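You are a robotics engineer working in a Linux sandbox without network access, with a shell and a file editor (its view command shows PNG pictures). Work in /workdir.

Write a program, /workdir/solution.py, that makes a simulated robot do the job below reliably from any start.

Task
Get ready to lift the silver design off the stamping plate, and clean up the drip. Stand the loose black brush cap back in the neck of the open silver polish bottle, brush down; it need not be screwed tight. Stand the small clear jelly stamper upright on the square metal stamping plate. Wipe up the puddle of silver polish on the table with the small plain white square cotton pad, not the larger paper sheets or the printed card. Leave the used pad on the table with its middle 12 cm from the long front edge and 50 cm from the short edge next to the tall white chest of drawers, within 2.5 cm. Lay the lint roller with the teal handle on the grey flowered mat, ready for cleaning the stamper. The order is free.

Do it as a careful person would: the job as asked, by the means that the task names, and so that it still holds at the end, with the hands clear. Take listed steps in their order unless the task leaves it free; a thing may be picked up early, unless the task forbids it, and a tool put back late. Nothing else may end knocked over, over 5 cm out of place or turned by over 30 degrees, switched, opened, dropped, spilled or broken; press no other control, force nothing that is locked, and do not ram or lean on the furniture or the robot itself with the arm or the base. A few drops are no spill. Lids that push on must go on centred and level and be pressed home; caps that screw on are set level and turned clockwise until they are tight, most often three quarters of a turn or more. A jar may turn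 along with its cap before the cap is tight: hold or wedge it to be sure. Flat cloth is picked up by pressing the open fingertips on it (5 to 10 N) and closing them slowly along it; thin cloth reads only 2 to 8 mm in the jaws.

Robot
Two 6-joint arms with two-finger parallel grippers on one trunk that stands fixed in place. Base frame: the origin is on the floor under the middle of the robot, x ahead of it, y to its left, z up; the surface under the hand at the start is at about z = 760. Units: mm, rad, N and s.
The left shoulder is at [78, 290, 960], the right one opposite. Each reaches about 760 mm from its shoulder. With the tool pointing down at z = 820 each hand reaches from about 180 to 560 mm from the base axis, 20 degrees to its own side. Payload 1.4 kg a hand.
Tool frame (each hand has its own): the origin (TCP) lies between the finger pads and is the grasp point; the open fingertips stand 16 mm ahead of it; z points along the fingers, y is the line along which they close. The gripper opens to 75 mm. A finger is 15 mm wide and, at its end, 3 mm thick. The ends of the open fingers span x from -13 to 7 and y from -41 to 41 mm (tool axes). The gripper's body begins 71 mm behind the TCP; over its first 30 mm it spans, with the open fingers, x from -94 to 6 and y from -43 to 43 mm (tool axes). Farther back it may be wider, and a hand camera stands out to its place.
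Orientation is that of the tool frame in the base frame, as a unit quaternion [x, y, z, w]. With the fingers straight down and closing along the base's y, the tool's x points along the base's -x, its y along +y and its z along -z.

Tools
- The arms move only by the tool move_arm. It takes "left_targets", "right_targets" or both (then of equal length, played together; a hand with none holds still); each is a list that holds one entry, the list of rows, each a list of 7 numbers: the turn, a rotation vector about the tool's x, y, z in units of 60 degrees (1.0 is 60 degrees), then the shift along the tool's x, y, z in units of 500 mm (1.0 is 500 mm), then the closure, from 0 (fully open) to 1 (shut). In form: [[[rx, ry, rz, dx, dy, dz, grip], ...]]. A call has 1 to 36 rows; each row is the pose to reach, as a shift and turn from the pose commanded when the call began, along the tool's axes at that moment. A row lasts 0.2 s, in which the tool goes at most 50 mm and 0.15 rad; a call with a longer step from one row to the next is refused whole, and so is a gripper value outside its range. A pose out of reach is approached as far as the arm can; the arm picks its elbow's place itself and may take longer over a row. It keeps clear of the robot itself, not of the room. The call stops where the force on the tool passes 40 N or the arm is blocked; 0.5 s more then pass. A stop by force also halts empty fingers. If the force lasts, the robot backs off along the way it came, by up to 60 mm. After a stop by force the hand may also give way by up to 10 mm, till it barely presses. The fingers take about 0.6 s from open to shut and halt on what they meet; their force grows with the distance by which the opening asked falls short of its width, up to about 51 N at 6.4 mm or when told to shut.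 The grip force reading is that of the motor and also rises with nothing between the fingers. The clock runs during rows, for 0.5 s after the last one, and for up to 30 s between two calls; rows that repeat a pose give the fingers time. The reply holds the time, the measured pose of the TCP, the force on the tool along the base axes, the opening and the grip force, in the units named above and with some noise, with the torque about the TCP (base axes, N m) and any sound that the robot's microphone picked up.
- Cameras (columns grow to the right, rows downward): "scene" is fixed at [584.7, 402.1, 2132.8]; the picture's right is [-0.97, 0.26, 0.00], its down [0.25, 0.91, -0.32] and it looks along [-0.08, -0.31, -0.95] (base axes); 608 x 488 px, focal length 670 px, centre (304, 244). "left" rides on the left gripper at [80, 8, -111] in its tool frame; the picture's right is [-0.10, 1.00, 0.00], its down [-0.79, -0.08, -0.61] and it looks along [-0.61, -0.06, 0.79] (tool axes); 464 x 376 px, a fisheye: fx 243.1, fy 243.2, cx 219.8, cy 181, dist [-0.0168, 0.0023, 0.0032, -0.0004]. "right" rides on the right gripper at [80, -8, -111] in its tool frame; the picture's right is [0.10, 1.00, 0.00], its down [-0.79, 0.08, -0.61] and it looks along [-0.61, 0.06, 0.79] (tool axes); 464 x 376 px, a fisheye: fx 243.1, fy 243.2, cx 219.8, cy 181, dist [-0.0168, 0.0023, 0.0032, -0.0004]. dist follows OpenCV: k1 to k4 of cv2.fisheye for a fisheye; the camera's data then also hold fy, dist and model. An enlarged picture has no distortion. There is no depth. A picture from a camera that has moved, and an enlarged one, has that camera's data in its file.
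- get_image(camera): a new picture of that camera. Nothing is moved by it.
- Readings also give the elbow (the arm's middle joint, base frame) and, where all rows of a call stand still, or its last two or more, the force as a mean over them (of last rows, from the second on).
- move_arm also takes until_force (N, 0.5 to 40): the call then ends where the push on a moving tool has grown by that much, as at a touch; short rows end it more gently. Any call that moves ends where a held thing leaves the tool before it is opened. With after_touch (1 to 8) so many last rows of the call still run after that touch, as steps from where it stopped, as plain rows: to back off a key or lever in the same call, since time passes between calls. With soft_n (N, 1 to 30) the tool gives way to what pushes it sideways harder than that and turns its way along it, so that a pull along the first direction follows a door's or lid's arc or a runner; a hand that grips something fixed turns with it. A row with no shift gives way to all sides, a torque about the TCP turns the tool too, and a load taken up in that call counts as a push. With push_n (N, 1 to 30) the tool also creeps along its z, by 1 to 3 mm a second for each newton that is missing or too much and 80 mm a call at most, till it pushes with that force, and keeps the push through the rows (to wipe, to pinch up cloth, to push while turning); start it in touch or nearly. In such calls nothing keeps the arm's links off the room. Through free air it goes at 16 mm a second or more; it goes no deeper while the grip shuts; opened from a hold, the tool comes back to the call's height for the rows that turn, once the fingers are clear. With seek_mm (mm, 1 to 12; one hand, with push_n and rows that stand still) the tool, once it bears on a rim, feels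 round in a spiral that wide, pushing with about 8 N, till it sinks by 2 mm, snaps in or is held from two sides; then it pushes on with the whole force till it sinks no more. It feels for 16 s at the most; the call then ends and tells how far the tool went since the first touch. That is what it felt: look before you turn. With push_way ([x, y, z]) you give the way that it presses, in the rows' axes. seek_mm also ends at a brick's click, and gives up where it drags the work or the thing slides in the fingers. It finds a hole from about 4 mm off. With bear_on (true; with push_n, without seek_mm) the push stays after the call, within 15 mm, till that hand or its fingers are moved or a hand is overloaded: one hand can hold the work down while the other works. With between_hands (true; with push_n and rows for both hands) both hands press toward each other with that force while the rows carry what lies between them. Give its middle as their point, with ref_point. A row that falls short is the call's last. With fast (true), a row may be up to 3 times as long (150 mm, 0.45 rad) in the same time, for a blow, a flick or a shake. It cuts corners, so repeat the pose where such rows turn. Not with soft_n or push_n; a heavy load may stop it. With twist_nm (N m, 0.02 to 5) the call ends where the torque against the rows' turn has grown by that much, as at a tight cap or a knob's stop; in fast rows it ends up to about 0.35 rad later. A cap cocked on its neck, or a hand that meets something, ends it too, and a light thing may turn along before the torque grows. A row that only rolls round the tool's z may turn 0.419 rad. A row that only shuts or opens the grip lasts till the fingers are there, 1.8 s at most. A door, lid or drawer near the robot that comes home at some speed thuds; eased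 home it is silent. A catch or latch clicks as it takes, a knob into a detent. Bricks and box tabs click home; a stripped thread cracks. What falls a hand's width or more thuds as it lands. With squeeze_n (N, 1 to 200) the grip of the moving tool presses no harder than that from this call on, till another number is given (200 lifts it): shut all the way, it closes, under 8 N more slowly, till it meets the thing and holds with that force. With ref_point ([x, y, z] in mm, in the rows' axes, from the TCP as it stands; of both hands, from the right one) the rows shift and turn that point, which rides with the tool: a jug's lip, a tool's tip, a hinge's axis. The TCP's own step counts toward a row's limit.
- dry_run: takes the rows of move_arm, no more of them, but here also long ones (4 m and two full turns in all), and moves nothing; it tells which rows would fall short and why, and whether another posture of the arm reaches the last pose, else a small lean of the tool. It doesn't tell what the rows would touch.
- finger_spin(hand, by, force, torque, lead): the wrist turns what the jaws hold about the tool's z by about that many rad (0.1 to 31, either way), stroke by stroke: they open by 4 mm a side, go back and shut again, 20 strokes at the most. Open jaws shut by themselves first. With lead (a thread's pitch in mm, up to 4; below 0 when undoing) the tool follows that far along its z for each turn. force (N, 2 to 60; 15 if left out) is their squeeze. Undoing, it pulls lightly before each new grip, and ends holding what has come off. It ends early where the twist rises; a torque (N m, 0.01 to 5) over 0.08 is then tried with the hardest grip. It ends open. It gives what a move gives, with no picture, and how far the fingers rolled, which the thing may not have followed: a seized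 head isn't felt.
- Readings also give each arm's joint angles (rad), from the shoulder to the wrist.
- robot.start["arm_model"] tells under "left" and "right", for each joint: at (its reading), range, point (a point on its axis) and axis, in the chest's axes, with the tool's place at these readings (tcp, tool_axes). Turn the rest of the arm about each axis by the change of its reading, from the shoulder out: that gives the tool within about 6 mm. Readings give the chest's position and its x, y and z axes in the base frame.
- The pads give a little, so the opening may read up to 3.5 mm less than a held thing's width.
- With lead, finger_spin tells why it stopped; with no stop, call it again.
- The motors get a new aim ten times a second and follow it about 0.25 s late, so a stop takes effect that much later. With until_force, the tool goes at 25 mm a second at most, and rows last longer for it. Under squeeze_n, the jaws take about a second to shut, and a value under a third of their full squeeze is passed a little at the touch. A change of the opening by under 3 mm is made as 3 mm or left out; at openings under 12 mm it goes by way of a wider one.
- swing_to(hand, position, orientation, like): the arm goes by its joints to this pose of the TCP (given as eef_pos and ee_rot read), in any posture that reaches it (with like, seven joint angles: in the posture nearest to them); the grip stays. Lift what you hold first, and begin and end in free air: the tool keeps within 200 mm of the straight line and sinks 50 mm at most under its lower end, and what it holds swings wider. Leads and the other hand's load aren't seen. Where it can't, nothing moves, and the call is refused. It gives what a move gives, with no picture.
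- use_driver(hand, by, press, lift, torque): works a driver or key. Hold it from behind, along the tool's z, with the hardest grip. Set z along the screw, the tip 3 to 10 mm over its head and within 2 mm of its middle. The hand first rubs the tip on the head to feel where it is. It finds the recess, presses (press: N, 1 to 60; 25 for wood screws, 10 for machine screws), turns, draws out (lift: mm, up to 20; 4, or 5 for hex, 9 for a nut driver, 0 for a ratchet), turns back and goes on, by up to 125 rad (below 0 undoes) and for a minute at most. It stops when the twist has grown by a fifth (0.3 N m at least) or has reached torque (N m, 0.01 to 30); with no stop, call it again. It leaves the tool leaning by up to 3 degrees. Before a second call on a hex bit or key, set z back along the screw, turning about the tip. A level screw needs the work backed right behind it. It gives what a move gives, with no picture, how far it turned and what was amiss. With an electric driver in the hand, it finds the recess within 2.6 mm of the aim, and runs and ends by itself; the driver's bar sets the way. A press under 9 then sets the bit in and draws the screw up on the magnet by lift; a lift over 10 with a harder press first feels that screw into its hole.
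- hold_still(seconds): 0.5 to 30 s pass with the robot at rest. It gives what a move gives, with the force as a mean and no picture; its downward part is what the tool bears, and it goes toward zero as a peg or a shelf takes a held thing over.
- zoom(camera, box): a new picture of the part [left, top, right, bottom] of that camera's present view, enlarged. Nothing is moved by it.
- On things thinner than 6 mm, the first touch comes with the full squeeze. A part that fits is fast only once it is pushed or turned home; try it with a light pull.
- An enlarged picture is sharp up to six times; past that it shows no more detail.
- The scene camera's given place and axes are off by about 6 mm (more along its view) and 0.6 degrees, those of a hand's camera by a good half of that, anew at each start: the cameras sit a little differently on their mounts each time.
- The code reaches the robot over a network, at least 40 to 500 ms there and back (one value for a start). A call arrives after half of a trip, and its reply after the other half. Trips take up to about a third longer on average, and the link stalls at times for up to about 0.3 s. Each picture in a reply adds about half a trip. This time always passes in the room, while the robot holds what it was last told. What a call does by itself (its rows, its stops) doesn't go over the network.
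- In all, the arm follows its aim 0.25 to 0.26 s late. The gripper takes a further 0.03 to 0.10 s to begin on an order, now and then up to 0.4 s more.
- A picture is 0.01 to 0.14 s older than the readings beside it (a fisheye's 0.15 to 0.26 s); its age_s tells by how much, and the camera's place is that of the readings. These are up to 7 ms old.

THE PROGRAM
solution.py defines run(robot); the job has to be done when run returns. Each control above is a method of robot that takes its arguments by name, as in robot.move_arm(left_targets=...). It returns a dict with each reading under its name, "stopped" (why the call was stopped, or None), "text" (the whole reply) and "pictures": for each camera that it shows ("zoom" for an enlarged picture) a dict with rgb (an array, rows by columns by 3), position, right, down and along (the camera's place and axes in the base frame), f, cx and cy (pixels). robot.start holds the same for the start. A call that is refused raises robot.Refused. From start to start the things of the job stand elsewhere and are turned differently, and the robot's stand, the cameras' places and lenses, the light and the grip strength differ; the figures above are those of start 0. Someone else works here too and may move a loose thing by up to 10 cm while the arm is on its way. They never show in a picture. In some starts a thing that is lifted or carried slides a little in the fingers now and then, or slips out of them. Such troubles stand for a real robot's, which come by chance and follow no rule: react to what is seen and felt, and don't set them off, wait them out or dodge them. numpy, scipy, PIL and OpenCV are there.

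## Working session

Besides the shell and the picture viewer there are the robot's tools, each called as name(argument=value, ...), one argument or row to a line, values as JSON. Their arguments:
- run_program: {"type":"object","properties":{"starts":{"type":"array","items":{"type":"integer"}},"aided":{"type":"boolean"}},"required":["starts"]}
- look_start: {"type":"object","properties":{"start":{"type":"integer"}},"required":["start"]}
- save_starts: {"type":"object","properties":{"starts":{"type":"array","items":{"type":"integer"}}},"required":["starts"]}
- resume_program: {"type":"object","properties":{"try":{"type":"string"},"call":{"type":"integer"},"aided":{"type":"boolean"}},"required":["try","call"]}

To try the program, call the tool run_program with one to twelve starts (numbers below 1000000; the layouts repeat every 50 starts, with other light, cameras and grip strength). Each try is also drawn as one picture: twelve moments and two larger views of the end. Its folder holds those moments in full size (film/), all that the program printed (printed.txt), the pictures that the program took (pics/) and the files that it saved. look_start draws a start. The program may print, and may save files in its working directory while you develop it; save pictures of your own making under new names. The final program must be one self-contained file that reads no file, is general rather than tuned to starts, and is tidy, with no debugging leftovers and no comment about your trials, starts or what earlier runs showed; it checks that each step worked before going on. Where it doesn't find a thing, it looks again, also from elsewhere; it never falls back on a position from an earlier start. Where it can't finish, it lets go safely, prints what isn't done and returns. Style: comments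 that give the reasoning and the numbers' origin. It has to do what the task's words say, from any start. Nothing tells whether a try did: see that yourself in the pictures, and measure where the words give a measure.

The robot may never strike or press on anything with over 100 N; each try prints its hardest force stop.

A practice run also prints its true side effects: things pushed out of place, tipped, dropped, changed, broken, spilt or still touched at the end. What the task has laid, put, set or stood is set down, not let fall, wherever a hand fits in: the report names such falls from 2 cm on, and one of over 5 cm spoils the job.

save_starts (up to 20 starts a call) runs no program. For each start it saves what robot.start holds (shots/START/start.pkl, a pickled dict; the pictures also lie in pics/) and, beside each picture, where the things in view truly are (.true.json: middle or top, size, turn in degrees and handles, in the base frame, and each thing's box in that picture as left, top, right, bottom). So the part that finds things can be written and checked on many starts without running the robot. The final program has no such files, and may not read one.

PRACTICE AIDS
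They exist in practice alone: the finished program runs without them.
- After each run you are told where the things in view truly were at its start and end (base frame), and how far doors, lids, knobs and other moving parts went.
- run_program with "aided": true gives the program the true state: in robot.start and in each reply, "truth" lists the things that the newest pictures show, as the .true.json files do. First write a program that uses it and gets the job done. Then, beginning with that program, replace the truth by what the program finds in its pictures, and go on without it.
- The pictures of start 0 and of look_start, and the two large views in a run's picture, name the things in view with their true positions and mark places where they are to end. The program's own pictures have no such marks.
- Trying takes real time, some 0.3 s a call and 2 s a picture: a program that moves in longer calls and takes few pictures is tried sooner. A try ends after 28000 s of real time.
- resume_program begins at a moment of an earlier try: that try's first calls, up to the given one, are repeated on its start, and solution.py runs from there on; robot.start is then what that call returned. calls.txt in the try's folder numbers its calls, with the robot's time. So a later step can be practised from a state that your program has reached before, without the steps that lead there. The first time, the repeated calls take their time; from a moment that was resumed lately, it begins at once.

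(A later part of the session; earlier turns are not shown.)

View /workdir/v/a.png

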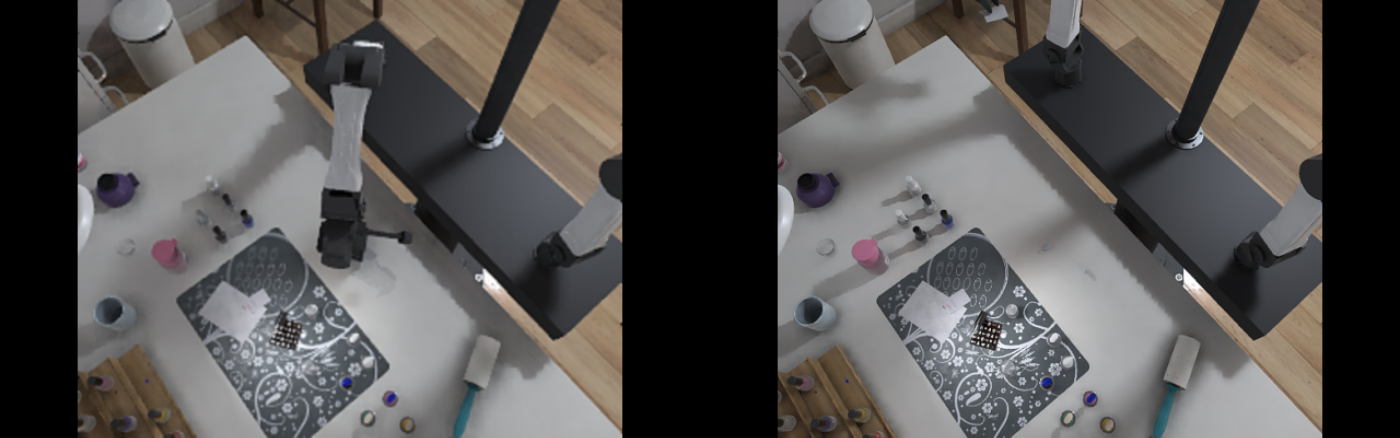

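```bash
cd /workdir; python3 - <<'E'
s=open('src/g_errand.py').read()
a=s.index('    def take(self):');b=s.index('    def check_hold')
s=s[:a]+'''    def take(self):
        arm = self.arm
        arm.swing([arm.aside(300, 400, 0.5), arm.solve(*self.over(130))[0], arm.solve(*self.over(70))[0]],
                  opening=self.OPENING)
        arm.locate()
        for height, reach in ((30, 12), (10, 3)):
            self.x = sight(arm, self.SHAPE, self.x, reach)
            self.base = frame(self.x)
            arm.settle(*self.over(height), 5)
        arm.settle(*self.over(0), 1.2)
        (p, R), (aimed, axes) = arm.pose(), compose(self.base, self.grip)
        self.regrip((p - aimed) @ axes * [1, 0, 1], rotvec(axes.T @ R)[1])  # closing centres it in y
        self.holding = True
        arm.jaws(0, squeeze_n=self.SQUEEZE)
        self.check_hold()

    def regrip(self, shift, angle):
        """Notes that the tool has shifted on the thing, and turned about the line between its pads."""
        p, R = self.grip
        self.grip = p + R @ shift, R @ turn(1, angle)

'''+s[b:]
a=s.index('    def look_at_grip');b=s.index('    def travel')
s=s[:a]+'''    def look_at_grip(self, *others):
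        """Follows a slide or turn between the pads. Returns the picture, which also shows others."""
        self.check_hold()
        arm, (p, R), eye = self.arm, self.grip, self.arm.mount[0]
        lines = [(line - p) @ R for line in self.outline(p + R @ eye)]
        here, axes = arm.pose()
        points = np.concatenate([here + np.concatenate(lines) @ axes.T, *others])
        view = arm.enlarged(points, 22) if np.ptp(arm.camera().pixels(points), axis=0).max() < 200 else arm.picture()
        along = unit(-eye * [1, 0, 1])
        ways = np.array([np.cross([0, 1, 0], along), [0, 1, 0], along])

        def score(v):  # faint outlines have look-alikes, so a change has to fit clearly better
            moved = [line @ turn(1, -v[:, 3]) + (v[:, :3] @ ways)[:, None] for line in lines]
            change = (v / [2.0, 0.7, 2.0, 0.06]) ** 2
            return edges.score(moved) - (change / (1 + change)) @ self.DOUBT

        slip = np.zeros(4)
        for blur, reach, step, halvings in ((0.6, [10, 0, 9, 0.6], [0.7, 1, 3, 0.03], 0),
                                            (0.2, [0.8, 0.8, 3, 0.03], [0.2, 0.2, 1, 0.01], 2)):
            edges = Edges(view.placed(*arm.mount), max(1.2, blur * view.f[0] / 140))  # blur is in mm
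            slip, quality = search(score, slip, reach, step, halvings)
        if quality > self.SHAPE.least_close:
            self.regrip(-turn(1, -slip[3]) @ (slip[:3] @ ways), -slip[3])
        return view

'''+s[b:]
s=s.replace('''        arm.shift(*self.over(10))
        arm.shift(*self.over(height))
''','''        arm.rise(max(self.over(height)[0][2] - arm.pose()[0][2], 10))
''')
a=s.index('    def set_down');b=s.index('    def let_go')
s=s[:a]+'''    def set_down(self):
        """Lowers the thing till it is aimed 2 mm into what it stands on; the soft arm takes that up."""
        self.arm.settle(*self.over(10))
        self.look_at_grip()
        self.arm.settle(*self.over(-2), 2.5, 2)
        self.let_go()

'''+s[b:]
s=s.replace('''    PLUMB = 10.0  # the last part of the way down, which has to be vertical
''','''    PLUMB = 10.0  # the last part of the way down, which has to be vertical
    DOUBT = (0.05, 0.05, 0.08, 0.1)  # against a slide across, between and along the line of sight, and a turn
''')
s=s.replace('''            before = self.grip
            self.look_at_grip()
            if np.linalg.norm(rotvec(before[1].T @ self.grip[1])) < 0.1:
                return
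''','''            before = self.grip
            self.look_at_grip()
            if np.linalg.norm(rotvec(before[1].T @ self.grip[1])) < 0.12:
                return
''')
s=s.replace('''                self.set_down()
        self.let_go()
''','''                self.set_down()
        if self.holding:
            self.let_go()
''')
a=s.index('    def outline(self, eye):\n        return super()');b=s.index('    def point(self')
s=s[:a]+'''    def outline(self, eye):
        """Held, the cap hides its stem from the camera, and its sides merge with the fingers."""
        axis = heading(0.0)
        return [arc(self.TOP + 0.8 * axis, axis, 8.0, eye, count=25),
                arc(self.TOP + CAP_LENGTH * axis, axis, CAP_RADIUS, eye, -1.2, 1.2, 25)]

'''+s[b:]
a=s.index('    def look(self, reach)')
s=s[:a]+'''    def steer(self, s, place, height):
        """Moves a point of the cap's axis to a height over the bottle's rim, and the axis upright.

        Returns by how much it misses.
        """
        arm, R, target = self.arm, self.arm.pose()[1], at_height(place, NECK_Z + height)
        tilt = np.cross(R @ (self.point(1) - self.point(0)), -UP)
        upright = spin(tilt) @ R if np.linalg.norm(tilt) > 0.04 and height > 10 else R
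        arm.glide(target - upright @ self.point(s), R=upright)
        arm.locate()
        return self.where(s) - target

    def sight_bottle(self, place):
        """The neck shows between the fingers while the cap hangs a little beyond it.

        Cap and neck are seen in one picture, so that the camera's own errors drop out.
        """
        self.away = unit(place - self.arm.camera().C[:2])
        self.steer(BRUSH_END, place + 9 * self.away, 20)
        view = self.look_at_grip(np.concatenate(NECK.lines(place, self.arm.camera().C)))
        self.bottle, score = NECK.fit(view, place, 4)
        if score < NECK.least_close:
            raise Trouble("the open bottle is not where it was")

    def feed(self, s):
        """Lowers the brush's end, or the cap's mouth, past the rim. Either has about 1.4 mm of play.

        Where it comes to rest on the rim, it is tried a little nearer and farther, since the
        camera tells that worst.
        """
        for nudge in (0, 1.2, -1.2):
            place = self.bottle + nudge * self.away
            self.steer(s, place, 12)
            self.look_at_grip()
            for height in (7, 5, 4, 3, 3, 3):
                miss = self.steer(s, place, min(height, self.where(s)[2] - NECK_Z))
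                if np.linalg.norm(miss[:2]) < 0.6 and height <= 5:
                    break
            for _ in range(2):
                if self.steer(s, place, -6.5)[2] < 3.5:
                    break
            self.look_at_grip()
            if self.where(s)[2] < NECK_Z - 3:
                return True
            self.arm.glide(self.arm.pose()[0] + 26 * UP)
        return False

    def deliver(self):
        self.sight_bottle(self.survey[BOTTLE])
        if not self.feed(BRUSH_END):
            raise Trouble("the brush does not find the bottle's neck")
        try:
            if not self.feed(CAP_LENGTH):
                self.steer(CAP_LENGTH, self.bottle, -3)
        finally:
            self.let_go()  # whatever happens, the neck now holds the cap
'''
open('src/g_errand.py','w').write(s)

s=open('src/e_things.py').read()
s=s.replace('''class Square(Shape):''','''class Neck(Upright):
    def lines(self, x, eye):
        """Of the bottle's body, only the near side shows between the fingers."""
        return super().lines(x, eye) + [arc(lifted(x, z), UP, radius, eye, -0.5, 0.5, 9) for radius, z in BODY]


class Square(Shape):''')
s=s.replace('''BOTTLE = Upright("the open bottle", 0.42, 0.3, [(4.125, NECK_Z), (5.625, NECK_Z)] + BODY, [(14, 795), (7, NECK_Z)])
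''','''NECK = Neck("the bottle's neck", None, 0.3, [(4.125, NECK_Z), (5.625, NECK_Z)], [])
BOTTLE = Upright("the open bottle", 0.42, 0.3, NECK.rings + BODY, [(14, 795), (7, NECK_Z)])
''')
s=s.replace('Plate("the plate", 0.3, 0.3,','Plate("the plate", 0.3, 0.18,').replace('Square("the cotton pad", 0.7, 0.3,','Square("the cotton pad", 0.6, 0.12,')
open('src/e_things.py','w').write(s)

s=open('src/d_plan.py').read()
s=s.replace('''def clearance(''','''STAND = block(np.array([45.0, 0]), 0, 880, (120, 420))  # the plate that bears the robot's arms


def clearance(''')
open('src/d_plan.py','w').write(s)
s=open('src/f_survey.py').read()
s=s.replace('''        return [b for shape, x in things + [(NAIL_STAND, x) for x in self.stands] for b in shape.blocks(x)] + self.clutter
''','''        things += [(NAIL_STAND, x) for x in self.stands]
        return [part for shape, x in things for part in shape.blocks(x)] + self.clutter + [STAND]
''')
s=s.replace('''        things = self.obstacles() + ([] if''','''        things = self.obstacles()[:-1] + ([] if''')
open('src/f_survey.py','w').write(s)

s=open('src/a_core.py').read()
s=s.replace('''        self.scene = scene
        self._find_roughly()
        self._fit_edges(scene.cover(self.outline(30), self.STEP))
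        self.points = grid(self.centre, MAT_HALF + 25, self.STEP, self.yaw)
        self._rays = {}
        self._draw()
''','''        self.scene, self._rays = scene, {}
        self.refresh(trust=1.0)
''')
s=s.replace('''    def refresh(self):
        self.views = self.scene.cover(self.outline(25), self.STEP)
        self._draw()

    def _draw(self):
        self.rgb''','''    def refresh(self, trust=1e4):
        """Finds the mat and maps it. Only the first time may that move the scene camera's place."""
        self._find_roughly()
        self._fit_edges(self.scene.cover(self.outline(30), self.STEP), trust)
        self.points = grid(self.centre, MAT_HALF + 25, self.STEP, self.yaw)
        self.rgb''')
s=s.replace('def _fit_edges(self, views):','def _fit_edges(self, views, trust):')
s=s.replace('''off + [v[:3] / 0.06, v[3:6] / 50])  # the given place, weakly''','''off + [trust * v[:3] / 0.06, trust * v[3:6] / 50])''')
open('src/a_core.py','w').write(s)
E
sed -n 1,60p t19.py
```

```text
from t18 import *
import copy
mat,V,c,yaw,T,m0,W=fake(RUNS[1]);S0=Survey(mat,None)
class R: pass
def arms():
    r=R();r.start=pickle.load(open('shots/2/start.pkl','rb'));return [Arm(r,s) for s in ('right','left')]
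A=arms();bare0=None
def shifted(s):
    T={}
    for cam in ['scene','left','right']:
        for o in json.load(open(f'shots/{s}/pics/000_{cam}.true.json'))['things']: T[o['name']]=o
    m=np.array(T['flowered work mat']['centre']);d=(m-c)*[1,1,0]
    S=copy.copy(S0);S.mat=copy.copy(S0.mat);S.mat.centre=c+d
    S.places={k:(None if v is None else v+np.r_[d[:2],0][:len(v)]) for k,v in S0.places.items()}
    S.stands=[x+d[:2] for x in S0.stands];S.clutter=[((lambda f:lambda p:f(p-d))(f),t) for f,t in S0.clutter]
    S.near=copy.copy(S0.near);S.near.points=S0.near.points+d
    S.places[BOTTLE]=np.array(T['silver stamping polish']['centre'][:2]);S.places[STAMPER]=np.array(T['jelly stamper']['centre'][:2])
    # the pale patches of the old picture stay, which only makes it harder
    if 'lint roller' in T:
        a=np.array(T['lint roller']['centre']);b=np.array(T['sticky roll']['centre']) if 'sticky roll' in T else None
        y=np.arctan2(*(b-a)[1::-1]) if b is not None else np.radians(T['lint roller']['yaw']);S.places[ROLLER]=np.r_[a[:2],y]
    else: del S.places[ROLLER]
    return S,m
for s in map(int,sys.argv[1:]) if sys.argv[1:] else range(30):
    S,m=shifted(s);line=f'{s:2d} {m[:2].astype(int)}'
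    for E in (CapErrand,StamperErrand,RollerErrand):
        if S[E.SHAPE] is None: continue
        t=time.time()
        try:
            e=E(A,S);R_=compose(e.goal,e.grip)[1];line+=f' | {e.arm.side[0]} {e.cost:.1f} lean {np.degrees(np.arccos(-R_[2,2])):.0f}'
            if E is RollerErrand: line+=f' s {e.grip[0][0]:.0f} at {(e.goal[0]-m)[:2].round()} {np.degrees(np.arctan2(e.goal[1][1,0],e.goal[1][0,0])):.0f} n {len(e.targets[2])}'
        except Trouble as x: line+=' | NONE'
        line+=f' {time.time()-t:.0f}s'
        if E is CapErrand: S.places[CAPPED]=S[BOTTLE];del S.places[BOTTLE],S.places[CAP]
        if E is StamperErrand: S.places[STAMPER]=S[PLATE][:2]
    print(line,flush=True)
```

```bash
cd /workdir; python3 - <<'E'
s=open('src/g_errand.py').read()
s=s.replace('''        upright = spin(tilt) @ R if np.linalg.norm(tilt) > 0.04 and height > 10 else R
''','''        upright = spin(tilt) @ R if np.linalg.norm(tilt) > 0.04 and self.where(BRUSH_END)[2] > NECK_Z + 10 else R
''')
open('src/g_errand.py','w').write(s)
s=open('src/h_job.py').read()
a=s.index('class PadSlide');b=s.index('# ---------------------------------------------------------------- the job')
s=s[:a]+'''class PadSlide:
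    """Slides the pad over the table under the fingertips, through stops (x, y, within how many mm).

    At 25 mm a second the pad soaks the polish up; much faster or slower, it shoves it along.
    """

    OPENING, PUSH, STEP = 24.0, 1, 5.0  # the joints' friction adds some newtons to the push

    def __init__(self, arms, survey, stops):
        self.x, self.stops, self.pressing = survey[PAD], stops, False
        places = lifted(np.array([self.x[:2]] + [stop[:2] for stop in stops]), PAD.z + FINGER[3, 2])
        azimuth = np.radians(np.arange(-120, 121, 5.0))
        R, options = leaning(azimuth, 0.0), []
        for arm in arms:
            cost = (azimuth + 0.96 * arm.sign) ** 2  # this way the camera also sees the mat
            for p in polyline(places, 3):
                p = np.tile(p, (len(R), 1))
                cost += stretch(arm, p, R) + crowding(arm, p, R, self.OPENING, survey.obstacles())
            options.append((cost.min(), R[cost.argmin()], arm))
        self.cost, self.R, self.arm = min(options, key=lambda option: option[0])
        if not np.isfinite(self.cost):
            raise Trouble("neither arm can slide the pad along its way")

    def over(self, height):
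        return lifted(self.x, PAD.z + FINGER[3, 2] + height), self.R

    def run(self):
        self.arm.swing([self.arm.aside(300, 400, 0.5), self.arm.solve(*self.over(130))[0]], opening=self.OPENING)
        self.press()
        for *stop, within in self.stops:
            self.slide(stop, within)

    def press(self):
        arm = self.arm
        arm.swing([arm.solve(*self.over(60))[0]], opening=self.OPENING)
        arm.locate()
        for height, reach in ((22, 12), (4, 6)):
            self.x = sight(arm, PAD, self.x, reach)
            arm.settle(*self.over(height), 4)
        self.pressing = True
        arm.play([arm.aim] * 8, push_n=self.PUSH)

    def slide(self, stop, within):
        """The tool trails its aim by up to 5 cm here, so it takes a few goes; each is checked by sight."""
        arm = self.arm
        for _ in range(8):
            way, before = lifted(stop - self.x[:2], 0.0), arm.pose()[0]
            if np.linalg.norm(way) < within:
                return
            arm.glide(before + way, self.STEP, push_n=self.PUSH)
            arm.locate()
            here = arm.pose()[0]
            self.x = sight(arm, PAD, self.x + at_height(here - before, 0), 10)
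            if np.linalg.norm(here[:2] - self.x[:2]) > 14:  # the fingers have slid toward its edge
                self.release()
                self.press()
        raise Trouble("the pad does not follow the fingers")

    def clings(self, pressed):
        """Whether the pad is still where the camera saw it under the fingers, not on the table."""
        view = self.arm.picture()
        return PAD.fit(view.placed(pressed.C, pressed.R), self.x, 5)[1] > PAD.fit(view, self.x, 10)[1]

    def release(self):
        """Takes the sideways pull off, lest the hand flick the pad, and lifts.

        A wet pad can cling to the fingertips; then they are spread farther before the next lift.
        """
        arm = self.arm
        for opening in (32, 50, OPEN) if self.pressing else ():
            p, R = arm.forward(arm.joints())
            arm.play(arm.rows([arm.inverse(at_height(p, arm.aim[0][2]), R)[0]], 8))
            arm.jaws(opening)
            pressed = arm.camera()
            for _ in range(3):  # the aim has crept down by an unknown way
                if arm.camera().C[2] < pressed.C[2] + 12:
                    arm.glide(arm.pose()[0] + 18 * UP, 4)
            arm.locate()
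            if not self.clings(pressed):
                break
            arm.glide(self.over(2)[0], 4)
        if self.pressing:
            arm.rise(30)
            arm.swing([arm.inverse(*arm.aim)[0]])
        self.pressing = False


'''+s[b:]
s=s.replace('''            p, R = arm.pose()
            for height in (12, 50):
                arm.shift(raised(arm, p, height), R)
''','''            p, R = arm.pose()
            arm.rise(50)
''')
a=s.index('        That corner is beyond');b=s.index('    # -- the steps')
s=s[:a]+'''        That corner is beyond the scene camera's picture, so the right hand looks at it; also at
        the front edge, where the robot's stand hides that from the scene camera. The hand first
        finds its place over the mat in the same posture, and then only swings round the shoulder.
        """
        arm, scene, back = self.arms[0], [self.mat.scene.picture()], heading(np.pi)
        x = self.mat.centre[0] - 220
        front = (table_edge(scene, np.array([x, -250, TABLE_Z]), back, 200)
                 or table_edge(scene, np.array([x, -520, TABLE_Z]), back, 80))
        try:
            for p, lean in (([340, -640, 930], 0.1), ([300, -620, 970], 0.25), ([260, -560, 1020], 0.3)):
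                q = arm.solve(np.array(p, float), leaning(-1.85, lean))[0]
                arm.swing([arm.aside(300, 400, 0.5), [0.75, *q[1:]]], opening=OPEN)
                arm.locate()
                arm.swing([arm.aside(300, 400, 0.5), q])
                self.robot.hold_still(seconds=0.5)
                hand = [arm.picture()]
                front = front or table_edge(hand, np.array([x, -560, TABLE_Z]), back, 60)
                if front is None:
                    continue
                point, out = front
                right = np.cross(UP, out)
                start = point - 35 * out + (-500 - point[1]) / right[1] * right
                side = table_edge(hand, start, right, 21)
                if side is not None:
                    return (point - self.FROM_FRONT * out + ((side[0] - point) @ right - self.FROM_SIDE) * right)[:2]
        finally:
            arm.park()
        raise Trouble("the table's corner is not to be seen")

'''+s[b:]
s=s.replace('''        stops = [(*(middle + (extent.min() - 40) * along), 5), (*(middle + (extent.max() + 18) * along), 0.25)]
''','''        stops = [(*(middle + (extent.min() - 50) * along), 7), (*(middle + (extent.max() + 20) * along), 15)]
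''')
open('src/h_job.py','w').write(s)

s=open('devrun.py').read()
s=s.replace('''wrap(M.Arm,'settle',lambda r,a,p,R,within,tries=4:log(f'  settle {r:.1f}/{within} z {p[2]:.0f}',a.pose()[0]-p,'F',a.reply[a.side+'_contact_force']))''',
'''def settle_before(a,*x): ST['n0']=ST['r'].n
wrap(M.Arm,'settle',lambda r,a,p,R,*x:log(f'  settle x{(ST["r"].n-ST["n0"])//3} z {p[2]:.0f}',a.pose()[0]-p,f'{np.degrees(np.linalg.norm(M.rotvec(a.pose()[1]@R.T))):.1f}deg'),settle_before)''')
a=s.index('def grip_after');b=s.index("wrap(M,'search'")
s=s[:a]+'''def truth_of(e):
    T=ST['r'].last.get('truth') or [];c=e.survey.mat.centre;o=''
    for t in T:
        if t['name']=='flowered work mat': ST['off']=np.r_[c[:2]-t['centre'][:2],0]
    return {t['name']:t for t in sorted(T,key=lambda t:t['centre'][1])}
def grip_before(e,*o): ST['g']=e.grip
def grip_after(view,e,*o):
    p,R=ST['g'];q,Q=e.grip;a=M.rotvec(R.T@Q)[1];log('   grip slip',Q.T@(p-q),f'{np.degrees(a):.1f} q {ST.get("q",0):.2f} w {e.arm.width()}')
    dev.keep('grip',view,name=e.SHAPE.name,taken=ST['g'],grip=e.grip,mount=e.arm.mount,n=ST['r'].n,x=e.x,bottle=getattr(e,'bottle',None),truth=truth_of(e),pose=e.arm.pose())
wrap(M.Errand,'look_at_grip',grip_after,grip_before)
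'''+s[b:]
a=s.index("wrap(M.CapErrand,'look'");b=s.index("def edge_after")
s=s[:a]+'''def steer_after(r,e,s,place,h):
    T=truth_of(e);t='';n=ST['r'].n
    if 'polish brush cap' in T and 'silver stamping polish' in T and hasattr(e,'bottle'):
        c,b=T['polish brush cap'],T['silver stamping polish'];t=f"| mid est {e.where(30.5)-np.r_[e.bottle,0]} true {np.array(c['centre'])-[*b['centre'][:2],0]} tilt {c['tilt']} bottle {b['centre']}"
    d=e.where(32)-e.where(31);log(f'  steer s {s:.0f} h {h:.0f} miss',r,f'tilt {np.degrees(np.arccos(-d[2])):.1f}',t)
wrap(M.CapErrand,'steer',steer_after)
wrap(M.CapErrand,'feed',lambda r,e,s:log(' feed',s,r))
wrap(M.PadSlide,'press',lambda r,e:log('  pressed',e.arm.pose()[0]-e.over(0)[0]))
wrap(M.PadSlide,'slide',lambda r,e,stop,w:log('  slid, pad off',e.x[:2]-stop,'hand off pad',e.arm.pose()[0]-e.over(0)[0],'F',e.arm.reply[e.arm.side+'_contact_force']))
wrap(M.PadSlide,'clings',lambda r,e,p:log('  clings',r,'lift',e.arm.camera().C-p.C))
'''+s[b:]
s=s.replace("    log('  edge',start,out,r)","    log('  edge',start,out,r)")
open('devrun.py','w').write(s)
s=open('ov.py').read()
s=s.replace("SH={s.name:s for s in (BOTTLE,","SH={s.name:s for s in (NECK,BOTTLE,")
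s=s.replace("L=SH[e['name']].lines(0*e['x'],p+R@e['mount'][0]);","eye=p+R@e['mount'][0];L=CapErrand.outline(CapErrand,eye) if e['name']==CAP.name else SH[e['name']].lines(0*e['x'],eye);")
s=s.replace("draw(v,BOTTLE.lines(e['bottle']","draw(v,NECK.lines(e['bottle']")
open('ov.py','w').write(s)
E
python3 - <<'E'
import sys;sys.path.insert(0,'/workdir')
from data import *
class R: pass
r=R();r.start=pickle.load(open('shots/2/start.pkl','rb'));a=Arm(r,'right')
for p, lean in (([340, -640, 930], 0.1), ([300, -620, 970], 0.25), ([260, -560, 1020], 0.3)):
    q,sp=a.solve(np.array(p,float),leaning(-1.85,lean));print(q,sp)
    for j0 in (0.75,1.0):
        q2=np.r_[j0,q[1:]];P,Q=a.forward(q2);C,Rc=a._camera(P,Q);print('  ',P,C,Rc[:,2],a.lens.placed(C,Rc).inset(corners(np.array([598,50,761.]),MAT_HALF)))
E
timeout 500 python3 t19.py 0 3 5 8 11 17 23 28 2>&1 | cut -c1-170
```

```text
[-0.93  0.75  0.97  1.35  1.65  0.92] 34.33934056511964
   [367.16  15.68 930.  ] [ 276.3    23.79 1032.18] [ 0.69 -0.06 -0.73] [125.69 125.33 106.38  79.38]
   [279.51  81.86 930.  ] [ 189.47   67.24 1032.18] [ 0.68  0.11 -0.73] [104.61  94.93  62.34 158.9 ]
[-0.93  0.46  1.27  1.25  1.77  0.9 ] 67.13893516536444
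   [351.87 -26.48 970.  ] [ 246.97  -15.9  1057.44] [ 0.79 -0.08 -0.61] [116.39 164.11 115.53  68.89]
   [275.12  37.23 970.  ] [ 170.87   21.53 1057.44] [ 0.78  0.12 -0.61] [144.35 118.12  94.23 142.22]
[-0.9   0.16  1.47  1.33  1.81  0.93] 95.03798625339539
   [ 303.92  -80.68 1020.  ] [ 195.28  -65.81 1102.07] [ 0.81 -0.11 -0.57] [103.92 180.33 109.78  62.6 ]
   [ 242.08  -27.15 1020.  ] [ 133.13  -39.62 1102.07] [ 0.81  0.1  -0.57] [163.23 151.92 124.5  124.85]
 0 [648  50] | r 2.4 lean 48 0s | l 0.6 lean 40 0s | l 7.2 lean 5 s -70 at [-87.  46.] 45 n 2089 1s
 3 [648 100] | l 0.8 lean 46 0s | l 0.5 lean 35 0s | l 1.8 lean 25 s -42 at [-78. -82.] -68 n 2011 1s
 5 [598 100] | l 0.9 lean 58 0s | l 0.5 lean 40 0s | l 1.4 lean 20 s -28 at [-23.  94.] -142 n 2200 1s
 8 [548   0] | l 0.7 lean 46 1s | l 0.7 lean 45 0s | l 2.5 lean 5 s -70 at [-94. -42.] -83 n 2018 1s
11 [598 100] | l 0.7 lean 52 1s | l 0.6 lean 40 0s | l 1.5 lean 20 s -28 at [-23.  94.] -142 n 2431 1s
17 [548   0] | l 0.7 lean 46 1s | l 0.3 lean 30 0s | l 1.1 lean 15 s -42 at [  9. 110.] 22 n 2569 1s
23 [548 100] | l 0.7 lean 50 1s | l 0.1 lean 5 0s | l 1.0 lean 20 s -28 at [  1. 110.] -150 n 2336 1s
28 [548 100] | l 0.7 lean 50 1s | l 0.2 lean 25 0s | l 1.0 lean 20 s -28 at [-86. -50.] 98 n 2564 1s
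```

```bash
cd /workdir; cat > exp9.py <<'E'
from exp5 import *
def run(robot):
    s=int(os.getcwd().split('start')[-1])
    if s not in VARIANT:
        Job.TRIES=2;return devrun.run(robot)
    try: run_(robot,VARIANT[s])
    except Exception as e:
        import traceback;log(traceback.format_exc());print(repr(e)[:150])
def run_(robot,v):
    j,a=begin(robot);c=j.mat.centre;S=j.survey;print(v)
    P=S.puddles()[0].mean(0)[:2];goal=P+[-49,-250]
    def measure(t):
        mid=at_height(P+[-20,-80],760);pl=Plan(j.mat.scene.cover(corners(mid,(100,230)),.4),mid,(100,230),.5);dev.keep('m'+t,pl.view)
        f=PAD.find(pl,3);log('MEASURE',t,f[0][0][:2]-P,f[0][1]);S.places[PAD]=f[0][0]
    def slide(stops,special=None):
        e=PadSlide([a],S,stops);e.stops=[]
        run0=e.run
        def run1():
            run0()
            for k,(*stop,w) in enumerate(stops):
                if special and k in special: special[k](e,np.array(stop))
                else: e.slide(stop,w)
        e.run=run1;j.perform(e)
    def path(pts,push=1,up=0):
        def f(e,stop):
            p=a.pose()[0]
            if up: a.play([(a.aim[0]+up*UP,a.aim[1])]*2)
            a.glide([p+at_height(q-e.x[:2],0) for q in pts],5,**({'push_n':push} if push else {}));a.locate();e.x=sight(a,PAD,e.x+at_height(a.pose()[0]-p,0),10);log('path end',e.x[:2]-P)
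        return f
    measure('0');A=(*(P-[0,70]),7);G=(*goal,5)
    if v=='plain': slide([A,(*(P+[0,40]),15),G])
    if v=='raised': slide([A,(*(P+[0,40]),15),G],{1:path([P+[0,44]],0,1.5)})
    if v=='long': slide([A,(*(P+[0,105]),15),G])
    if v=='back':
        d=unit(P-goal);slide([(*(P+[-65,-60]),15),(*(P+[-62,70]),15),(*(P+70*d),7),G])
    if v=='circle':
        t=np.linspace(0,4*np.pi,25);slide([A,(*(P+[0,40]),15),G],{1:path([P+[0,10]]+list(P+[-22,20]+22*np.c_[np.cos(t),np.sin(t)]*[1.3,1.3]-[6.6,0]))})
    if v=='twice': slide([A,(*(P+[0,40]),15),(*(P+[-12,-30]),12),(*(P+[-12,65]),12),G])
    measure('1')
VARIANT={9:'plain',19:'raised',6:'long',13:'back',4:'circle',0:'twice'}
E
printf "import sys; sys.path.insert(0,'/workdir')\nfrom exp9 import run\n" > solution.py; python3 -c "
import dev;M=dev.load()
import json
for s in (9,19,6,13,4,0):
    T={o['name']:o for cam in ['scene','left','right'] for o in json.load(open(f'shots/{s}/pics/000_{cam}.true.json'))['things']}
    m=T['flowered work mat']['centre'];print(s,m,[ (k,[a-b for a,b in zip(T[k]['centre'],m)]) for k in ('lint roller','sticky roll') if k in T])
"
```

```text
9 [598.0, 50.0, 761.0] [('lint roller', [-259.0, 411.0, 22.0]), ('sticky roll', [-208.0, 413.0, 22.0])]
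19 [598.0, 0.0, 761.0] [('lint roller', [-267.0, 259.0, 22.0]), ('sticky roll', [-292.0, 304.0, 22.0])]
6 [598.0, 50.0, 761.0] [('lint roller', [-245.0, 343.0, 22.0]), ('sticky roll', [-292.0, 320.0, 22.0])]
13 [598.0, 50.0, 761.0] [('lint roller', [-253.0, 280.0, 22.0]), ('sticky roll', [-303.0, 266.0, 22.0])]
4 [598.0, 0.0, 761.0] [('lint roller', [-240.0, 186.0, 22.0]), ('sticky roll', [-225.0, 236.0, 22.0])]
0 [648.0, 50.0, 761.0] [('lint roller', [-268.0, 245.0, 22.0]), ('sticky roll', [-312.0, 220.0, 22.0])]
```

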